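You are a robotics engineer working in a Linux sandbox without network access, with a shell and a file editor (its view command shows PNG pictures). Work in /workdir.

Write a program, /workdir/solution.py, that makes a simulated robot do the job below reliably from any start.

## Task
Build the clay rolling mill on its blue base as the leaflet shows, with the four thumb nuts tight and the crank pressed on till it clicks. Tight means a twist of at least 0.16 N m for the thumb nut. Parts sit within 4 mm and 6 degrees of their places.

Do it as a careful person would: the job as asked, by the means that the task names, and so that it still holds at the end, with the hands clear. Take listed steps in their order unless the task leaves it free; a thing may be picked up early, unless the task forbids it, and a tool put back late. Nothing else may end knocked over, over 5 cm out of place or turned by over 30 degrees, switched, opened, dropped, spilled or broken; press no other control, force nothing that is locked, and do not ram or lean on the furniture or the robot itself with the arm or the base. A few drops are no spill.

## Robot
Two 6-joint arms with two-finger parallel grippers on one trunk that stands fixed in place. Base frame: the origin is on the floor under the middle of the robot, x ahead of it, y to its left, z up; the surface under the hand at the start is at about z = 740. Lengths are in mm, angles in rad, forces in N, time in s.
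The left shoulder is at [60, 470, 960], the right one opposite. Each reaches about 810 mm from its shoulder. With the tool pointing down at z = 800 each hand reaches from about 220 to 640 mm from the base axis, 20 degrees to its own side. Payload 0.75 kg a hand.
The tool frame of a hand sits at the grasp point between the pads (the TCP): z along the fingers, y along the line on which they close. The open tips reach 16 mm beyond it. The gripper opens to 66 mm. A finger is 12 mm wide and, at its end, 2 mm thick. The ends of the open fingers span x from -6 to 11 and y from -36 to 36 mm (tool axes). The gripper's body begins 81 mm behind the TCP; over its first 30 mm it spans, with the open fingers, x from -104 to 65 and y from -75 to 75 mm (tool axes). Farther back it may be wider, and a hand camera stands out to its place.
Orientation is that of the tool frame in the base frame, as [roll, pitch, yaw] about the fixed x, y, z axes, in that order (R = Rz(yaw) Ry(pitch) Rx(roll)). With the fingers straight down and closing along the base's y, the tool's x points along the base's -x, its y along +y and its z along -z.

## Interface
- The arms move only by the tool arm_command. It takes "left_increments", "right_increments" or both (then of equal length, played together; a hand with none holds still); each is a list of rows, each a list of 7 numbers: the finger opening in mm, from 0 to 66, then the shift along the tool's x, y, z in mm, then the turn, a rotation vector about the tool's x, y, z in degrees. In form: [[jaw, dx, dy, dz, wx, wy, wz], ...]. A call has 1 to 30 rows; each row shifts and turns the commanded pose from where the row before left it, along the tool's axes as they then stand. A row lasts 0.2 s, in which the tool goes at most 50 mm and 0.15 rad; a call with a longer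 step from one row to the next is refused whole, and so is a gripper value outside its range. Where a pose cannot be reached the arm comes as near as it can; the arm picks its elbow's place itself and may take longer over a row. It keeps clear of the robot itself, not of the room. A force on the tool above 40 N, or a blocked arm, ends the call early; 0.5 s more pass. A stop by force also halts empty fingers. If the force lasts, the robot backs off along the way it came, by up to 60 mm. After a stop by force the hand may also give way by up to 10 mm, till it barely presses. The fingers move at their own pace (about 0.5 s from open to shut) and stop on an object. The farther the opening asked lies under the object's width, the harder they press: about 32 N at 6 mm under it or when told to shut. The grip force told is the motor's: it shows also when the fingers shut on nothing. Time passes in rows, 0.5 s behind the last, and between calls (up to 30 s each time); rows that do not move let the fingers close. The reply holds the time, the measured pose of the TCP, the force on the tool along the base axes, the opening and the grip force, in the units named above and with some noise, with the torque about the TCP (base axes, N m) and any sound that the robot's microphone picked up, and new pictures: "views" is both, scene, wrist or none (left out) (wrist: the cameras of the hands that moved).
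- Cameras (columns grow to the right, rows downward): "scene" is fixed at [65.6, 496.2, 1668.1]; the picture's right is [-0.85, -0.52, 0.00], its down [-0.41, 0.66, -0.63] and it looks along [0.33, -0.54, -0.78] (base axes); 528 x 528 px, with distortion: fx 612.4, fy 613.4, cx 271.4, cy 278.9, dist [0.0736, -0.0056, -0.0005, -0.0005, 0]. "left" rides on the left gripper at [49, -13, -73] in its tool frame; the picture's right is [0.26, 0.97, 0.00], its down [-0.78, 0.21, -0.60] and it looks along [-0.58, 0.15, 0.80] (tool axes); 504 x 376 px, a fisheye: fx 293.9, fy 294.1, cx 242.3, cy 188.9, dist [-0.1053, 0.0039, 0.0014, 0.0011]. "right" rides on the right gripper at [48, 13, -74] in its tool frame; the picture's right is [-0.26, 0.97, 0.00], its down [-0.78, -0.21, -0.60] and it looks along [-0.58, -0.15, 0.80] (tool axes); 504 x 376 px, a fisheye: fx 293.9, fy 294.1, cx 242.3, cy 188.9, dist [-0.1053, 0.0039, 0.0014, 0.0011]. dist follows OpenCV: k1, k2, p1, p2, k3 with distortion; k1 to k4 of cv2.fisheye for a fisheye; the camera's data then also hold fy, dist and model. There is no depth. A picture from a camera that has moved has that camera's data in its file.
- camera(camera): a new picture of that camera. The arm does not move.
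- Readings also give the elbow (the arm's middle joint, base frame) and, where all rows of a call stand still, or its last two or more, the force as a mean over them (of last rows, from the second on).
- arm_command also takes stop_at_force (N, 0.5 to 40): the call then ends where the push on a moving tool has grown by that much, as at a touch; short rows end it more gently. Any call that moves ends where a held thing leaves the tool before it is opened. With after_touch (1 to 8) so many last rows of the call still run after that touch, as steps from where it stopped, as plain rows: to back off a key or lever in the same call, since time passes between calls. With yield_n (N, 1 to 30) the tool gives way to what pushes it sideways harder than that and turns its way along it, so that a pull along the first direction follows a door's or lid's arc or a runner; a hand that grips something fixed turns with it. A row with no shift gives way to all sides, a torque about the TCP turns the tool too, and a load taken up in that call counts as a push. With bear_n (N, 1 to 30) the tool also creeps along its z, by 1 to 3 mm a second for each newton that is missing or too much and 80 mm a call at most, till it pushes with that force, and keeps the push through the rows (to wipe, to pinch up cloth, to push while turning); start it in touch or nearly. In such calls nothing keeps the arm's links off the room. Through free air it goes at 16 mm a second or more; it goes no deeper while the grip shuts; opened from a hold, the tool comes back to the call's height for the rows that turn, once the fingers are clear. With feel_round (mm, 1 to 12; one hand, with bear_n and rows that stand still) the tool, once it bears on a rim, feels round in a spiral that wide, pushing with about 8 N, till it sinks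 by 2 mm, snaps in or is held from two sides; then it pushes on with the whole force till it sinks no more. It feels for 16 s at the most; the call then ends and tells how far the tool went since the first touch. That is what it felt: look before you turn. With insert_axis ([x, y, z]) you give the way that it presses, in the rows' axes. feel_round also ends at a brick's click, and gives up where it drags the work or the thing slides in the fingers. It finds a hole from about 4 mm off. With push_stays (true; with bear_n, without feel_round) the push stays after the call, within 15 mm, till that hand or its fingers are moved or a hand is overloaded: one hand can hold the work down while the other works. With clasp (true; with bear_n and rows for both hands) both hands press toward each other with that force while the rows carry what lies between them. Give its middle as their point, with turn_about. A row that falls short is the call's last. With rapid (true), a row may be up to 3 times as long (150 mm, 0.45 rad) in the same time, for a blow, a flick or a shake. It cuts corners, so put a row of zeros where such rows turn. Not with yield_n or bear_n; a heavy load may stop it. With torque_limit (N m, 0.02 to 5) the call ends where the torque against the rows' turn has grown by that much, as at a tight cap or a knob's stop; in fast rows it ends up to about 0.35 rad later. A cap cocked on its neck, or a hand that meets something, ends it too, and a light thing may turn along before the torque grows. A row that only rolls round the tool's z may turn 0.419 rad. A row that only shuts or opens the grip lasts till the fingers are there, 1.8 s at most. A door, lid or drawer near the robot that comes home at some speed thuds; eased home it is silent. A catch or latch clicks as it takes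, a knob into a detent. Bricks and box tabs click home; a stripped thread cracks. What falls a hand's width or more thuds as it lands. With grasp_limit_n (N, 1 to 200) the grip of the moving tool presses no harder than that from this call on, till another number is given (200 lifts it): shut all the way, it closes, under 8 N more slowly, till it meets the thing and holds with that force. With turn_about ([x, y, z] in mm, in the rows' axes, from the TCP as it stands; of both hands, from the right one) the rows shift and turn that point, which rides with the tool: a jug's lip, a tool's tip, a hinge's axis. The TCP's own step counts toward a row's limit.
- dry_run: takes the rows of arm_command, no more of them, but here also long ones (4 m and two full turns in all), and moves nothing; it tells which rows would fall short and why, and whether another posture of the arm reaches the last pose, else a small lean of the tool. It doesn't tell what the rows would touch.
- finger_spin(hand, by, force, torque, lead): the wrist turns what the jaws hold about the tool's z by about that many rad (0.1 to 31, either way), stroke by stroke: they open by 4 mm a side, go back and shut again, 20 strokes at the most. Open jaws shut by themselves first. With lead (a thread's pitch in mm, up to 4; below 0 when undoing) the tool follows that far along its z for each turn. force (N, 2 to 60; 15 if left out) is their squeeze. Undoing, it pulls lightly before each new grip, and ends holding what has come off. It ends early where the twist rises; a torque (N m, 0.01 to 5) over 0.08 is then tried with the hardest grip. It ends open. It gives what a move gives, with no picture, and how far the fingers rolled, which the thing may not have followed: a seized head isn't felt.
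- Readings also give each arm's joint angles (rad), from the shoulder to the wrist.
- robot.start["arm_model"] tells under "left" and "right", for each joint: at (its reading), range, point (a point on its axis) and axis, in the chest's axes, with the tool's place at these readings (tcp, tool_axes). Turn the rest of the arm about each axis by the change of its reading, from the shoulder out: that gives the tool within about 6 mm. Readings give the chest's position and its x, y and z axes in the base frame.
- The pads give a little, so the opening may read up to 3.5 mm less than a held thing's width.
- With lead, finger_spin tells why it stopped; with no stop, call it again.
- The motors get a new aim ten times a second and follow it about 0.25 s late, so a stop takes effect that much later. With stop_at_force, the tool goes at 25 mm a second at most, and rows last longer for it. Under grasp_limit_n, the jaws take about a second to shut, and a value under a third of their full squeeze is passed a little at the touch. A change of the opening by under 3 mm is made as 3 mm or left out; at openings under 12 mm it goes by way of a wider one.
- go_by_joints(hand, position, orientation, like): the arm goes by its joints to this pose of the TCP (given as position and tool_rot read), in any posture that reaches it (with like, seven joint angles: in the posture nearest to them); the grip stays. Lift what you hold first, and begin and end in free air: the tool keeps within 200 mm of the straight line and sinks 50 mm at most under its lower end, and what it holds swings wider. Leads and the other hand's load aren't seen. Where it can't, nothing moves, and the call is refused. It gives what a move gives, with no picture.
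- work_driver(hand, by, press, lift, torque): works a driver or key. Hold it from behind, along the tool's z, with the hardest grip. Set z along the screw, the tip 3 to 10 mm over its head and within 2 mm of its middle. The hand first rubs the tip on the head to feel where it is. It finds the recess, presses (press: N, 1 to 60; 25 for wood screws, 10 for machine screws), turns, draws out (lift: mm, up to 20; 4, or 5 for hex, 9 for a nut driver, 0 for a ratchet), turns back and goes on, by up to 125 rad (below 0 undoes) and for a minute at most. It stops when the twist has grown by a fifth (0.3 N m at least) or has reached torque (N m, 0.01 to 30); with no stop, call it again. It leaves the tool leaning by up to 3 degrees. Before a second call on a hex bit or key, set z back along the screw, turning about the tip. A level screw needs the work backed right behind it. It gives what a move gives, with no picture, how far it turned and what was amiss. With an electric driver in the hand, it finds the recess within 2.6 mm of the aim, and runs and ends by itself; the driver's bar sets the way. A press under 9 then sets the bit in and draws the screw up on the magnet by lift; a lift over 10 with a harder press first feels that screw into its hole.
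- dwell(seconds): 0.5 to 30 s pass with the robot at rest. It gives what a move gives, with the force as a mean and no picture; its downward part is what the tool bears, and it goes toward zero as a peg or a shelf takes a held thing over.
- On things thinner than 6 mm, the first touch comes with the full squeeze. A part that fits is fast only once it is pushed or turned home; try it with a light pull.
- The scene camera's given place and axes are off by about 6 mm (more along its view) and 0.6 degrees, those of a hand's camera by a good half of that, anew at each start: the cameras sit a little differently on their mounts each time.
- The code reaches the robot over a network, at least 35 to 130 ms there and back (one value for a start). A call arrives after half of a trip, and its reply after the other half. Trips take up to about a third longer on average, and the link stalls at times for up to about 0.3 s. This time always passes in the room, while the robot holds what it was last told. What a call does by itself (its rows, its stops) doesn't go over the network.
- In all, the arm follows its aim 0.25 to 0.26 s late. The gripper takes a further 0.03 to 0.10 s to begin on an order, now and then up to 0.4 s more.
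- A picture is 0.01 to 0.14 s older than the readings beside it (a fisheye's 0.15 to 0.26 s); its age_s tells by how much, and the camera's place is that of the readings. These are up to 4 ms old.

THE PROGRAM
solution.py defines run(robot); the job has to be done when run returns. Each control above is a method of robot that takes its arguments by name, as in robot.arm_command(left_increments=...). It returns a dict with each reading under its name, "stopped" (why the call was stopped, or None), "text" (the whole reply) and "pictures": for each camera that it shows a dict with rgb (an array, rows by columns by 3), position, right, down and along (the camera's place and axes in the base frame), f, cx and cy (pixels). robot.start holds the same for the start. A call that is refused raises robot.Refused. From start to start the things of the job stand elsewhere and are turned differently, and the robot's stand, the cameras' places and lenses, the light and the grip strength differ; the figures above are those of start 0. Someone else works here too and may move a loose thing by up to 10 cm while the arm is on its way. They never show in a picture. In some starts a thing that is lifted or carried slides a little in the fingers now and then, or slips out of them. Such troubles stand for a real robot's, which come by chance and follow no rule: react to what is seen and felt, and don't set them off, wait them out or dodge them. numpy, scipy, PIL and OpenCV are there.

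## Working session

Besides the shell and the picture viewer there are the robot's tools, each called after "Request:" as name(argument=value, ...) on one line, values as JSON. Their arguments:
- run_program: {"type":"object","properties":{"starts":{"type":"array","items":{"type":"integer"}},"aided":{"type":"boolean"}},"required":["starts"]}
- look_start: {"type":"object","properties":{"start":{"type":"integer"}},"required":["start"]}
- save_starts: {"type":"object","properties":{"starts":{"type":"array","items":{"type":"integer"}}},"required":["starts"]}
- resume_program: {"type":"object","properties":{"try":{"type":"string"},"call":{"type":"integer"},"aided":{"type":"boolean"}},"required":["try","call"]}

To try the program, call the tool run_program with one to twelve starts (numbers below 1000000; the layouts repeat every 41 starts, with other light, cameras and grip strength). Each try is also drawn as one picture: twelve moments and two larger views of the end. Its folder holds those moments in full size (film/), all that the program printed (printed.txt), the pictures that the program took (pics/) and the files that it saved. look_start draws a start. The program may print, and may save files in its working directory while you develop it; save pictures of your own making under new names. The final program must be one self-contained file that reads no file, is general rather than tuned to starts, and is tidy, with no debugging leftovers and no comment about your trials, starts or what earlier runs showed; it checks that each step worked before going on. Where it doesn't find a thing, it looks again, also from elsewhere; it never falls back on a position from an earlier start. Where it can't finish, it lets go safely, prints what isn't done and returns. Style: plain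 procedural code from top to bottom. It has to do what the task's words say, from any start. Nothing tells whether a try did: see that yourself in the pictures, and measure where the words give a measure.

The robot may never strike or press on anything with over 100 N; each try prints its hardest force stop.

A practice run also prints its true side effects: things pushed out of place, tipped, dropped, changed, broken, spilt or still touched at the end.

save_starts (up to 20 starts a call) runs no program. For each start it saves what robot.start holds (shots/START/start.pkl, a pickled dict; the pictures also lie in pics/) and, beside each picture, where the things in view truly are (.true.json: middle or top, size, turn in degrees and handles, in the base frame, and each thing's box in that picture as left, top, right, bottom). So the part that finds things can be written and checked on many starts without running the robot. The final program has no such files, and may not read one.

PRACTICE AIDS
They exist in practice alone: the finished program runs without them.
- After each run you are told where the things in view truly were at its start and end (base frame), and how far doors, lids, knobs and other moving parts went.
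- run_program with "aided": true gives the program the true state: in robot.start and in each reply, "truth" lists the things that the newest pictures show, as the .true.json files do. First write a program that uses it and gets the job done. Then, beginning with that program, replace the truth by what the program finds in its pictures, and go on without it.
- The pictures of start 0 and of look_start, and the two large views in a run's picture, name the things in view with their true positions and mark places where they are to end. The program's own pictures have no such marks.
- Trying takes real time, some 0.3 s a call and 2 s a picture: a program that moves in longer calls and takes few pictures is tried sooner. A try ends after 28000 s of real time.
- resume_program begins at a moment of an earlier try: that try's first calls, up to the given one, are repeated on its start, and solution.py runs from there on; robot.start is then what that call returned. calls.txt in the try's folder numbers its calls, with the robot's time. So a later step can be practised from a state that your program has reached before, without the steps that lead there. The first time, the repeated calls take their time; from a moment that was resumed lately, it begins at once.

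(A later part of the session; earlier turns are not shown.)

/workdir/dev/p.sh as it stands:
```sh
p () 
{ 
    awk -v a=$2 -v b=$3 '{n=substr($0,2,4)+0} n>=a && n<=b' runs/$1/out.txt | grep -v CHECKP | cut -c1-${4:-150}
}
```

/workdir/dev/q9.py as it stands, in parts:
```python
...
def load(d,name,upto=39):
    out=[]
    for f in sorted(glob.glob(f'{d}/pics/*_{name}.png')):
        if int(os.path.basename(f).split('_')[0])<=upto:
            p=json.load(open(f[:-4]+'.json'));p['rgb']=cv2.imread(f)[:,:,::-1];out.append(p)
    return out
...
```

```bash
cd /workdir/dev && OMP_NUM_THREADS=1 python3 - <<'EOF'
from off import *
import re
keys=set()
for d in sorted(glob.glob('/workdir/runs/03[56]*')):
    tr=pickle.load(open(d+'/trace.pkl','rb'));k=0
    for n,name,kw,r in tr:
        keys|=set(r)
        for l in r['text'].split('\n'):
            if 'out of reach' in l or 'short' in l:
                k+=1
                if k<3: print(d[-8:],n,l[:220])
    if k: print('  total',k)
print(keys)
EOF
. ./p.sh; cd ..; p 036_start19 525 560 140; p 036_start23 396 410 190
```

```text
_start10 551 right hand out of reach, approached as far as the arm can: row 16 (row 16: the arm would meet the robot's body; short by 14.0 mm and 0.0 rad)
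_start10 567 right hand out of reach, approached as far as the arm can: row 22 (row 22: the arm would meet the robot's body; short by 4.0 mm and 0.0 rad)
  total 191
{'right_elbow', 'stopped in row 12 (right hand)', 'right_joint angles', 'right_tool_rot', 'left_position', 'right_finger_gap', 'left_finger_force', 'left_torque', 'stopped in row 11 (left hand)', 'stopped in row 13 (right hand)', 'chest axes', 'stopped in row 9 (right hand)', 'stopped in row 3 (left hand)', "left joints allow a turn about the tool's z of", 'chest position', 'stopped in row 8 (left hand)', 'left_mean force', 'the left forearm leant on something, up to 4 N', 'stopped in row 16 (right hand)', 'stopped in row 10 (left hand)', 'left_contact_force', 'stopped in row 10 (right hand)', 'left_joint angles', 'right_torque', 'stopped in row 14 (left hand)', 'stopped in row 7 (right hand)', 'stopped in row 9 (left hand)', 'heard', 'stopped in row 2 (right hand)', 'left_tool_rot', 'stopped in row 6 (left hand)', 'right_contact_force', 'stopped in row 6 (right hand)', 'right hand out of reach, approached as far as the arm can', 'the left forearm leant on something, up to 8 N', 'right_mean force', 'cmd', 'stopped in row 1 (right hand)', 'right_finger_force', 'stopped in row 5 (left hand)', 'clock', 'the left forearm leant on something, up to 5 N', 'stopped in row 11 (right hand)', 'stopped in row 2 (left hand)', 'left hand out of reach, approached as far as the arm can', 'stopped', 'text', 'right_position', 'rows', 'stopped in row 14 (right hand)', "right joints allow a turn about the tool's z of", 'stops so far', 'left_finger_gap', 'left_elbow', 'stopped in row 4 (right hand)', 'stopped in row 1 (left hand)'}
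[ 526]     settle [-0.4 -0.2  0.3] [-0.  -0.1  0. ] F [-12.6  -7.5   4.1]
[ 527]     grip r 0 gap 19.2 force 33.2
[ 529]     look r gap19.2 thu86:0.9/1.0/s0.9 cap112:0.8/1.0/s1.4 HELD  [ 0.5  0.3 30.4]
[ 529]     fit_part right seat:cap[  0.  -66.2  83. ]
[ 531]       look r gap19.2 dri90:0.8/0.7/s2.6 fee114:1.0/1.0/s3.0 spa81:0.7/1.0/s4.1 cap83:1.0/0.9/s1.5 cap112:0.9/1.0/s1.3 HELD  [ 0.4  0.
[ 534]       settle [-0.8  0.4 -0.5] [-0.3  0.3 -0.2] F [ 6.4  9.2 -3.4]
[ 535]       look r gap19.2 dri90:0.8/0.8/s3.5 fee78:1.0/1.0/s3.2 fee114:0.8/1.0/s2.3 spa81:0.8/0.9/s2.3 cap83:1.0/1.0/s1.0 cap112:0.9/1.0/s
[ 539]       settle [-0.1 -0.1  0.2] [-0.   0.1 -0.2] F [ -7.  -12.8  -1.4]
[ 540]       feed [340.  -45.9 883. ] miss [ 0.2 -0.8 -0.4] [-0.3  0.2  0.2] F [3.2 4.3 4.4]
[ 540]       lower_part right seat:cap[  0.  -66.2  83. ] 29.0
[ 543]         feed [339.9 -45.8 858. ] miss [ -0.3  -1.3 -10.2] [-1.1  0.4 -0.2] F [-2.5 -3.  20.2]
[ 544]         grip r 25 gap 25.9 force 1.9
[ 547]       look r gap25.2 dri90:0.8/0.9/s3.2 fee114:1.0/1.0/s1.9 spa81:0.8/0.9/s4.8 cap83:0.9/0.9/s0.6 cap112:0.8/0.7/s2.0
[ 547]       refit cap [ 0.4  0.3 15.6  4.4 -0.4 -0.2] 0.90
[ 549]       look r gap65.9 bas77:0.5/0.6/s5.2 dri90:0.9/0.9/s3.2 spa81:1.0/1.0/s4.9 cap83:0.9/1.0/s1.6 cap112:0.9/0.6/s2.6
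[ 549]       refit cap [-1.   0.7 13.3  1.3 -0.2 -0.3] 0.98
[ 551]       look r gap65.9 bas77:0.6/0.9/s1.9 dri90:0.8/0.9/s2.3 spa81:1.0/1.0/s2.0
[ 551]       refit cap [-0.7  0.7 15.2  2.6 -0.1 -0.1] 0.95
[ 551]       TROUBLE the cap does not sit in its place
[ 551] fill_seat seat:cap[  0.  -66.2  83. ]
[ 551]   take cap#112@[338. -45. 839.] way(right c1.9 lean0 at[ 0.  0. 31.] jaw34)
[ 553]     look r gap34.0 bas77:0.4/0.9/s0.8 cap112:0.9/1.0/s0.6 dri90:0.8/1.0/s3.6 cap83:1.0/0.9/s0.7
[ 555]     look r gap34.0 cap112:0.9/0.9/s1.1 dri90:0.8/0.9/s1.9 idl80:0.4/0.8/s3.7 fee78:0.8/1.0/s2.2 fee114:1.0/1.0/s2.5 spa81:0.9/1.0/s1.
[ 555]     settle [-0.6  0.1  0.4] [ 0.2 -0.1 -0.1] F [2.7 2.8 5.5]
[ 557]     settle [ 0.2 -0.4 -0.8] [-0.   0.   0.1] F [2.7 3.4 5.2]
[ 558]     grip r 0 gap 19.2 force 32.9
[ 559]     !! arm_command stopped: stopped in row 6 (right hand): the held thing left the tool; the commanded pose is now the | 
[ 559]     FORGET cap#112@[337. -47. 870.]
[ 559]     TROUBLE the cap slipped out of the fingers
[ 559] fill_seat seat:cap[  0.  -66.2  83. ]
[ 399]     settle [-0.  -0.1 -0.4] [0.2 0.2 0.2] F [0.  0.5 2.2]
[ 400]     grip l 0 gap 31.0 force 31.6
[ 402]     look l gap31.0 dri90:1.0/1.0/s0.3 HELD  [ 0.2  0.  12.3]
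[ 402]     fit_part left seat:drive roller[ 0.  0. 83.]
[ 404]       look l gap31.0 dri90:1.0/1.0/s0.2 HELD  [ 0.2  0.  12.4]
[ 404]       TROUBLE the base is not where it was
[ 404] set_down left [596.2 258.7 760.4]
[ 406]   look l gap31.0 dri90:1.0/1.0/s6.3 HELD  [ 0.8  0.  14.4]
[ 409]   settle [-0.1 -1.3 -0.2] [-1.8  0.1 -0.5] F [-22.6   7.9   1.7]
```

```bash
cd /workdir && ls && ls dev dev/src && wc -l dev/src/*.py && cat dev/mk.sh dev/p.sh dev/ed.py
```

```text
__pycache__
dev
pics
runs
shots
solution.py
start0
stats.py
stats2.py
dev:
c_move_old.py
calib.py
calib2.py
calib3.py
cam.py
dev_e4.py
dims.py
dims2.py
e1.py
e2.py
e3.py
e4.py
e5.py
e6.py
e7.py
e8.py
ed.py
edge.py
fing.pkl
fing.py
fric.py
grip.py
kin.pkl
kin.py
kin2.py
lay.py
lib0.py
mk.sh
models.py
mont.py
off.py
p.sh
plot.py
q1.py
q10.py
q11.py
q12.py
q13.py
q2.py
q3.py
q4.py
q5.py
q6.py
q7.py
q8.py
q9.py
q9b.py
rec.pkl
src
t1.py
t2.py
t3.py
t4.py
t5.py
t6.py
t7.py
t8.py
t9.py
tail.py
tints.pkl
views.pkl
views2.pkl
views3.pkl
x1.py
x2.py
x3.py
x4.py
x5.py
x6.py
x7.py

dev/src:
a_geom.py
b_kin.py
c_move.py
d_kit.py
e_see.py
f_plan.py
g_order.py
h_hands.py
i_task.py
   87 dev/src/a_geom.py
   83 dev/src/b_kin.py
  161 dev/src/c_move.py
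  119 dev/src/d_kit.py
  577 dev/src/e_see.py
  277 dev/src/f_plan.py
  139 dev/src/g_order.py
  210 dev/src/h_hands.py
  324 dev/src/i_task.py
 1977 total
#!/bin/bash
# mk.sh [try call [experiment.py]]
cd /workdir/dev; cat src/[a-y]*.py tail.py > ../solution.py
if [ -n "$1" ]; then echo "RESUME=('$1',$2)" >> ../solution.py; else echo "RESUME=None" >> ../solution.py; fi
if [ -n "$3" ]; then cat $3 >> ../solution.py; fi
python3 -m py_compile ../solution.py
p () 
{ 
    awk -v a=$2 -v b=$3 '{n=substr($0,2,4)+0} n>=a && n<=b' runs/$1/out.txt | grep -v CHECKP | cut -c1-${4:-150}
}
def sub(f,a,b):
    f='/workdir/dev/'+f
    s=open(f).read(); assert a in s,(f,a); open(f,'w').write(s.replace(a,b,1))
def fun(f,name,new):
    """replace a top-level function"""
    import re
    f='/workdir/dev/'+f;s=open(f).read()
    m=re.search(r'^def '+name+r'\(.*?(?=^\S|\Z)',s,re.S|re.M) 
    a=s.index('def '+name+'(');m=re.search(r'\n\n\n(?=\S)|\n*\Z',s[a:]);b=a+m.start()
    new=new.strip('\n')
    s=s[:a]+new+s[b:] if new else s[:a]+s[a+m.end():]
    open(f,'w').write(s)
```

```bash
cd /workdir && cat dev/src/a_geom.py dev/src/b_kin.py dev/src/c_move.py dev/src/d_kit.py
```

```text
"""Builds the clay rolling mill from its kit, in the order of the leaflet."""
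from itertools import product
from types import SimpleNamespace as Record

import cv2
import numpy as np

TABLE = 740.0
DEG = np.pi / 180
X, Y, Z = np.eye(3)
DOWN = np.diag([-1.0, 1.0, -1.0])


class Trouble(Exception):
    """A step did not work."""


# ---------------------------------------------------------------- geometry

def norm(v):
    return float(np.linalg.norm(v))


def unit(v):
    return np.asarray(v, float) / (norm(v) + 1e-12)


def turn(v):
    return cv2.Rodrigues(np.array(v, float))[0]


def turn_vector(R):
    return cv2.Rodrigues(np.array(R, float))[0].ravel()


def frame(R=np.eye(3), p=(0, 0, 0)):
    T = np.eye(4)
    T[:3, :3], T[:3, 3] = R, p
    return T


def shift(p):
    return frame(p=p)


def spin(v, about=(0, 0, 0)):
    R = turn(v)
    return frame(R, about - R @ about)


def inverse(T):
    return frame(T[:3, :3].T, -T[:3, :3].T @ T[:3, 3])


def apply(T, P):
    return np.asarray(P, float) @ T[:3, :3].T + T[:3, 3]


def from_step(v):
    return frame(turn(v[3:]), v[:3])


def to_step(T):
    """Shift and turn vector of a frame; exact also for very small turns."""
    R = T[:3, :3]
    w = np.array([R[2, 1] - R[1, 2], R[0, 2] - R[2, 0], R[1, 0] - R[0, 1]]) / 2
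    return np.r_[T[:3, 3], w if np.trace(R) > 2.9999 else turn_vector(R)]


def apart(A, B):
    """Distance in mm and angle in degrees between two frames."""
    step = to_step(inverse(A) @ B)
    return norm(step[:3]), norm(step[3:]) / DEG


def between(A, B, share):
    return A @ from_step(share * to_step(inverse(A) @ B))


def heading(T):
    return np.arctan2(T[1, 0], T[0, 0])


def pointing(p, yaw=0.0, lean=0.0, roll=0.0):
    """Tool frame at p whose fingers lean from straight down toward the bearing yaw."""
    return frame(turn(Z * yaw * DEG) @ turn(-Y * lean * DEG) @ DOWN @ turn(Z * roll * DEG), p)


# ---------------------------------------------------------------- arm kinematics

JOINT_LOW = np.array([-2.6, -1.5, 0.3, -2.9, 0.25, -2.98])
JOINT_HIGH = np.array([2.6, 1.36, 2.8, 2.9, 2.15, 2.98])
# Spread of an arm's own errors: joint zeros, sag under weight, stand, tool, link lengths, and a passing rest.
ARM_SPREAD = np.r_[np.array([1.5, 1.4, 1.5, 3.5, 1.8, 2.8, 0.5, 0.7, 2, 2]) * DEG, [4] * 3, [0.7 * DEG] * 2,
                   [2.5] * 3, [0.7 * DEG] * 2, [2] * 2, [0.5] * 3, [0.15 * DEG] * 3]


def make_arm(start, name):
    model = start["arm_model"][name]
    shoulder, elbow, wrist = (np.array(model["point"][j]) for j in (1, 3, 5))
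    arm = Record(name=name, kind=None, grey=np.full(3, 130.0), knows_grey=False, knows_base=False, slopes=None,
                 side=1 if name == "left" else -1, jaw=66.0, held=None, way=np.zeros(6), lead=np.zeros(6),
                 shoulder=shoulder + start["chest position"], errors=np.zeros(len(ARM_SPREAD)),
                 links=np.array([norm(elbow - shoulder), norm(wrist - elbow), norm(model["tcp"] - wrist)]))
    take_readings(arm, start)
    arm.command = arm.sent = arm.faded_at = arm.read
    return arm


def take_readings(arm, reply):
    roll, pitch, yaw = reply[arm.name + "_tool_rot"]
    arm.read = frame(turn(Z * yaw) @ turn(Y * pitch) @ turn(X * roll), reply[arm.name + "_position"])
    arm.joints = joints_of(arm, arm.read)
    arm.gap = reply[arm.name + "_finger_gap"]


def reach(arm, T):
    """Distance from the shoulder to the wrist."""
    return norm(T[:3, 3] - arm.links[2] * T[:3, 2] - arm.shoulder)


def joints_of(arm, T):
    upper, lower, hand = arm.links
    w = T[:3, 3] - hand * T[:3, 2] - arm.shoulder
    bend = np.arccos(np.clip((w @ w - upper ** 2 - lower ** 2) / (2 * upper * lower), -1, 1))
    tilt = np.arctan2(np.hypot(w[0], w[1]), w[2]) - np.arctan2(lower * np.sin(bend), upper + lower * np.cos(bend))
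    waist = np.arctan2(w[1], w[0])
    R = (turn(Z * waist) @ turn(Y * (tilt + bend))).T @ T[:3, :3]
    return np.array([waist, tilt, bend, np.arctan2(R[1, 2], R[0, 2]), np.arccos(np.clip(R[2, 2], -1, 1)),
                     np.arctan2(R[2, 1], -R[2, 0])])


def chain(q, links):
    """Joint axes, points on them, and the tool frame, all from the shoulder."""
    R, p, axes, points = np.eye(3), np.zeros(3), [], []
    for axis, angle, length in zip((Z, Y, Y, Z, Y, Z), q, (0, links[0], links[1], 0, 0, links[2])):
        axes.append(R @ axis)
        points.append(p)
        R = R @ turn(axis * angle)
        p = p + R[:, 2] * length
    return np.array(axes), np.array(points), frame(R, p)


def pose_of(arm, q):
    """The tool's pose as the motors reckon it."""
    return shift(arm.shoulder) @ chain(q, arm.links)[2]


def true_pose(arm, q=None, errors=None):
    """The tool's pose with the errors that the pictures have shown so far."""
    q = arm.joints if q is None else q
    e = arm.errors if errors is None else errors
    axes, points, T = chain(q, arm.links)
    masses = np.array([points[2] / 2, (points[2] + points[4]) / 2, T[:3, 3] - 110 * T[:3, 2]])
    angles = q + e[:6]
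    for k, (j, first) in enumerate(((1, 0), (2, 1), (3, 2), (4, 2))):
        lever = np.array([0.008, 0.007, 0.009])[first:] @ (masses[first:] - points[j])
        angles[j] += e[6 + k] * (lever[0] * axes[j, 1] - lever[1] * axes[j, 0])
    T = chain(angles, arm.links + np.r_[e[20:22], 0])[2]
    return frame(turn([e[13], e[14], 0]), arm.shoulder + e[10:13]) @ T @ from_step(np.r_[e[15:20], 0] + e[22:])


def joints_for(arm, T):
    """The joint readings at which the tool truly stands at T."""
    goal = T
    for _ in range(5):
        q = joints_of(arm, goal)
        goal = pose_of(arm, q) @ inverse(true_pose(arm, q)) @ T
    return joints_of(arm, goal)


# ---------------------------------------------------------------- moving the soft arms

# Friction lets a joint trail its aim by PLAY; weight pulls it off by about DROOP.
PLAY = np.array([0.14, 1.3, 0.3, 0.22, 0.25, 0.22]) * DEG
DROOP = np.array([0, -0.55, 0.2, 0, -0.15, 0]) * DEG
STIFFNESS = np.array([2850, 4100, 5000, 1260, 3300, 200]) / DEG  # N mm per rad


def rows_for(arm, aims):
    rows = []
    for q in aims:
        T = pose_of(arm, q)
        step = to_step(inverse(arm.command) @ T)
        pieces = int(max(norm(step[:3]) / 48, norm(step[3:]) / 0.145)) + 1
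        for k in range(pieces):
            part = between(arm.command, T, 1 / (pieces - k))
            step = to_step(inverse(arm.command) @ part)
            rows.append([float(v) for v in np.r_[arm.jaw, step[:3], step[3:] / DEG]])
            arm.command = part
    return rows


def note_reply(job, reply):
    for arm in job.arms:
        take_readings(arm, reply)
    job.reply = reply
    job.clicked |= any(sound in str(reply.get("heard")) for sound in ("snap", "click"))


def near_width(arm, width):
    return -4.5 < arm.gap - width < 2.5


def send(job, moves, **options):
    """Sends rows for one arm or both. Tells whether they ran to their end."""
    try:
        note_reply(job, job.robot.arm_command(**{arm.name + "_increments": rows for arm, rows in moves}, **options))
    except job.robot.Refused as refusal:
        for arm, _ in moves:
            arm.command = arm.sent
        raise Trouble(f"a move was refused: {refusal}")
    for arm, _ in moves:
        if job.reply["stopped"]:
            arm.command = arm.read
        arm.sent = arm.command
        if arm.held is not None and arm.jaw == 0 and arm.gap < arm.width - 4.5:
            thing = arm.held
            forget(job, thing)
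            arm.held = None
            raise Trouble(f"the {thing.kind.name} slipped out of the fingers")
    return not job.reply["stopped"]


def play(job, moves, **options):
    """Plays joint aims for one arm or both. Tells whether they ran to their end."""
    moves = [(arm, rows_for(arm, aims)) for arm, aims in moves]
    count = max(len(rows) for _, rows in moves)
    for arm, rows in moves:
        rows += [[arm.jaw, 0, 0, 0, 0, 0, 0]] * (count - len(rows))
    return all(send(job, [(arm, rows[k:k + 30]) for arm, rows in moves], **options) for k in range(0, count, 30))


def aims_along(arm, path):
    """Aims that lead each joint by its friction, so that the arm itself keeps to the path."""
    aims, last = [], arm.joints
    for q in path:
        arm.way = np.where(np.abs(q - last) > 0.02 * DEG, np.sign(q - last), arm.way)
        aims.append(q + DROOP + arm.lead + PLAY * arm.way)
        last = q
    return aims


def paced(arm, path, pace):
    """Takes points from a joint path, pace mm apart, with a soft start and end."""
    path = np.array([arm.joints, *path])
    poses = [pose_of(arm, q) for q in path]
    steps = [apart(a, b) for a, b in zip(poses, poses[1:])]
    way = np.r_[0, np.cumsum([max(mm / pace, degrees / min(7.5, pace / 3), 1e-6) for mm, degrees in steps])]
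    count = int(way[-1]) + (3 if way[-1] > 1.5 else 1)
    speed = np.minimum(np.minimum(np.arange(count), np.arange(count)[::-1]) * 0.35 + 0.35, 1)
    marks = np.cumsum(speed) / speed.sum() * way[-1]
    return np.array([np.interp(marks, way, path[:, j]) for j in range(6)]).T


def straight(arm, A, B):
    count = int(max(apart(A, B)[0] / 12, apart(A, B)[1] / 4)) + 1
    return [joints_for(arm, between(A, B, (k + 1) / count)) for k in range(count)]


def follow(job, arm, path, pace=35.0, free=True, **options):
    """Moves along a joint path. In free air, what the joints fall short by is added to their later aims."""
    ended = play(job, [(arm, aims_along(arm, paced(arm, path, pace)))], **options)
    if ended and free:
        arm.lead = np.clip(arm.lead + 0.6 * np.clip(path[-1] - arm.joints, -0.8 * DEG, 0.8 * DEG), -DEG, DEG)
    return ended


def glide(job, arm, T, pace=15.0, **options):
    """Moves the tool on a straight line to its true pose T."""
    return follow(job, arm, straight(arm, true_pose(arm), T), pace, **options)


def rest(job, arm, **options):
    return play(job, [(arm, [joints_of(arm, arm.command)])], **options)


def grip(job, arm, opening, **options):
    arm.jaw = float(np.clip(opening, 0, 66))
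    rest(job, arm, **options)


def roll(job, arm, to, step=0.4, **options):
    """Turns the last joint alone, to this angle. Tells whether it got there."""
    angle = to - joints_of(arm, arm.command)[5]
    count = int(abs(angle) / step) + 1
    arm.command = arm.command @ spin(Z * angle)
    return send(job, [(arm, [[arm.jaw, 0, 0, 0, 0, 0, float(angle / count / DEG)]] * count)], **options)


def correction(arm, T, point, slack):
    """The joint step that best brings the tool to T, judged at a point of the tool."""
    now = true_pose(arm)
    axes, points, _ = chain(arm.joints, arm.links)
    at = apply(now, point)
    J = np.c_[np.cross(axes, at - arm.shoulder - points), axes].T
    miss = np.r_[apply(T, point) - at, turn_vector(T[:3, :3] @ now[:3, :3].T)]
    weight = 1 / np.r_[slack, [0.5 * DEG] * 3]
    A = J * weight[:, None]
    ease = np.array([2, 0.2, 0.4, 0.15, 0.15, 0.5]) * DEG
    return np.linalg.solve(A.T @ A + np.diag(ease ** -2), A.T @ (weight * miss)), miss


def nudge(job, arm, step, stuck=0):
    """Moves the joints by a small step. One that turns round, or that is stuck, has its friction to overcome first."""
    active = np.abs(step) > np.array([0.03, 0.12, 0.07, 0.12, 0.12, 0.15]) * DEG
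    way = np.where(active, np.sign(step), arm.way)
    friction = PLAY * np.where(way != arm.way, [1, 1.7, 1, 1, 1, 1], stuck * np.array([0, 0.2, 0, 0, 0, 0]))
    arm.way = way
    return play(job, [(arm, [joints_of(arm, arm.command) + active * (0.9 * step + way * friction)])])


def settle(job, arm, T, within=0.6, point=(0, 0, 0), slack=(0.4, 0.4, 1.0), tries=8):
    """Corrects the aim from the readings till the tool stands at T in free air. Tells by how much it is still off."""
    stuck = 0
    for left in range(tries, -1, -1):
        step, miss = correction(arm, T, point, slack)
        near = norm(miss[:3] / slack) * min(slack) < within and norm(miss[3:]) < (0.5 + 0.5 * within) * DEG
        before = arm.joints
        if near or left == 0 or not nudge(job, arm, step, stuck):
            return norm(miss[:3])
        stuck = np.sign(step) * (arm.joints - before) < 0.1 * DEG


def push(job, arm, T, point, force):
    """Aims beyond T, for each joint by as much as it gives way when that point of the tool bears this force."""
    q = joints_for(arm, T)
    axes, points, tool = chain(q, arm.links)
    give = np.cross(axes, apply(tool, point) - points) @ force / STIFFNESS
    arm.way = np.sign(give)
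    return play(job, [(arm, [q + DROOP + arm.lead + give + PLAY * arm.way * [1, 0, 0, 1, 1, 1]] * 2)])

# ---------------------------------------------------------------- the kit's shapes

def box(x, y, z, colour=None):
    low, high = np.array([x, y, z], float).T
    return Record(form="box", a=low, b=high, colour=colour)


def rod(a, b, r, colour=None):
    return Record(form="rod", a=np.array(a, float), b=np.array(b, float), r=r, colour=colour)


def across(n):
    u = unit(np.cross(n, X if abs(n[0]) < 0.8 else Y))
    return u, np.cross(n, u)


def line(a, b, gap=3.0):
    """Points on an edge, each with the edge's direction."""
    a, b = np.array(a, float), np.array(b, float)
    count = max(2, round(norm(b - a) / gap))
    return np.c_[a + (np.arange(count)[:, None] + 0.5) / count * (b - a), np.tile(unit(b - a), (count, 1))]


def ring(centre, n, r, gap=3.0):
    u, v = across(n)
    angle = np.linspace(0, 2 * np.pi, max(12, int(6.3 * r / gap)), endpoint=False)[:, None]
    return np.c_[centre + r * (np.cos(angle) * u + np.sin(angle) * v), np.cos(angle) * v - np.sin(angle) * u]


def edges_of(solid):
    if solid.form == "rod":
        return np.vstack([ring(end, unit(solid.b - solid.a), solid.r) for end in (solid.a, solid.b)])
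    corners = [np.where(high, solid.b, solid.a) for high in product((0, 1), repeat=3)]
    return np.vstack([line(corners[k], corners[k | bit]) for k in range(8) for bit in (1, 2, 4) if not k & bit])


def skin_of(solid, gap=5.0):
    """Points on the faces of a solid."""
    if solid.form == "rod":
        n = unit(solid.b - solid.a)
        rings = [ring(c, n, solid.r, gap) for c in line(solid.a, solid.b, gap)[:, :3]]
        rings += [ring(c, n, 0.7 * solid.r, gap) for c in (solid.a, solid.b)]
        return np.vstack(rings)[:, :3]
    marks = [line(X * a, X * b, gap)[:, 0] for a, b in zip(solid.a, solid.b)]
    return np.array([p for k in range(3) for p in product(*marks[:k], (solid.a[k], solid.b[k]), *marks[k + 1:])])


def distance(solids, P):
    """Distance of each point from the nearest of the solids; below zero inside."""
    nearest = np.full(len(P), 1e3)
    for s in solids:
        if s.form == "box":
            out = np.maximum(s.a - P, P - s.b)
        else:
            n, Q = unit(s.b - s.a), P - (s.a + s.b) / 2
            out = np.c_[np.abs(Q @ n) - norm(s.b - s.a) / 2, np.linalg.norm(Q - np.outer(Q @ n, n), axis=1) - s.r]
        nearest = np.minimum(nearest, np.linalg.norm(np.maximum(out, 0), axis=1) + np.minimum(out.max(1), 0))
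    return nearest


def make_kind(name, count, solids, marks=(), lies=0.0, period=np.pi):
    """marks: edges of holes; lies: height of its origin when at rest; period: turn after which it looks alike."""
    kind = Record(name=name, count=count, solids=solids, lies=lies, period=period)
    kind.rims = [edges_of(s)[:, :3] for s in solids]
    kind.edges = np.vstack([edges_of(s) for s in solids] + list(marks))
    skins = [skin_of(s) for s in solids]
    kind.skin = np.vstack(skins)
    kind.paint = np.concatenate([[s.colour or ""] * len(p) for s, p in zip(solids, skins)])
    kind.cloud = np.vstack(kind.rims + skins)
    kind.middle = (kind.cloud.min(0) + kind.cloud.max(0)) / 2
    kind.radius = np.linalg.norm(kind.cloud - kind.middle, axis=1).max()
    kind.colour = solids[0].colour
    return kind


PLATE, STUD_TOP, STUD_X, STUD_Y, POCKET_X = 16.0, 126.0, 27.0, 66.2, 45.0
PAIR = (-1, 1)


def make_block(name, height, colour):
    holes = [ring(np.array([s * STUD_X, 0, height]), Z, 4.8, 2) for s in PAIR]
    return make_kind(name, 2, [box((-39, 39), (-10, 10), (0.9, height), colour)], holes)


def make_roller(name, journal, colour):
    solids = [rod((0, -54.5, 0), (0, 54.5, 0), 16, colour), rod((0, 0.6 - journal, 0), (0, 77.4, 0), 4.9)]
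    return make_kind(name, 1, solids, lies=22.0, period=np.pi if journal == 78 else 2 * np.pi)


POCKET = [(-10.6, -30.7), (10.6, -30.7), (10.6, 30.7), (-10.6, 30.7)]
BASE = make_kind("base", 1, [box((-75, 75), (-90, 90), (3, PLATE), "blue")] + [
    rod((s * STUD_X, t * STUD_Y, PLATE), (s * STUD_X, t * STUD_Y, STUD_TOP - 3), 3.8) for s in PAIR for t in PAIR], [
    line((s * POCKET_X + a[0], a[1], PLATE), (s * POCKET_X + b[0], b[1], PLATE))
    for s in PAIR for a, b in zip(POCKET, POCKET[1:] + POCKET)])
BEARING = make_block("bearing block", 30, "black")
SPACER = make_block("spacer", 37, "red")
CAP = make_block("cap", 30, "yellow")
IDLER = make_roller("idle roller", 78, "white")
DRIVER = make_roller("drive roller", 98, "green")
BOARD = make_kind("feed board", 2, [
    box((-26, 26), (-52, 52), (49, 54), "wood"), box((-9.5, 9.5), (-29.5, 29.5), (0, 49), "wood"),
    box((-26, 26), (-52, -44.3), (54, 70), "wood"), box((-26, 26), (44.3, 52), (54, 70), "wood")])
NUT = make_kind("thumb nut", 4, [rod(Z * 6.5, Z * 17.8, 12.5, "yellow"), rod(Z * 0.9, Z * 6.5, 8.3, "yellow")],
                [ring(Z * 17.8, Z, 4, 2)], period=0.1)
CRANK = make_kind("crank", 1, [
    rod((45.5, -24.5, 0), (45.5, -52.5, 0), 10.2, "orange"), rod((0, -0.4, 0), (0, -16, 0), 10.8, "black"),
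    box((-9.5, 55), (-23.6, -16.3), (-9.3, 9.3), "black")], [ring(np.zeros(3), Y, 5.5, 2)], lies=11.0, period=2 * np.pi)
KINDS = [BASE, BOARD, DRIVER, IDLER, SPACER, CAP, CRANK, BEARING, NUT]
# The wooden rest is placed from the rollers that lie on it.
REST = make_kind("roller rest", 1, [box((-57, 57), (-36, 36), (0, 6)), box((-55, 55), (-36, -25), (6, 12)),
                                    box((-55, 55), (25, 36), (6, 12))])

# One finger, from its pad outward, as two convex pieces.
FINGER = [np.array([(9.5, -0.5, 17.5), (-2, -0.5, 17.5), (9.5, 2.5, 17.5), (-28, 6, -56), (-28, 24, -56),
                    (19, 0, -38), (20.5, 26, -38)]),
          np.array([(x, y, z) for y in (3.5, 25.5) for x, z in (
              (19, -36), (24.5, -39.5), (27, -46), (26.5, -53), (23, -75), (-28, -75), (-28, -55))])]
```

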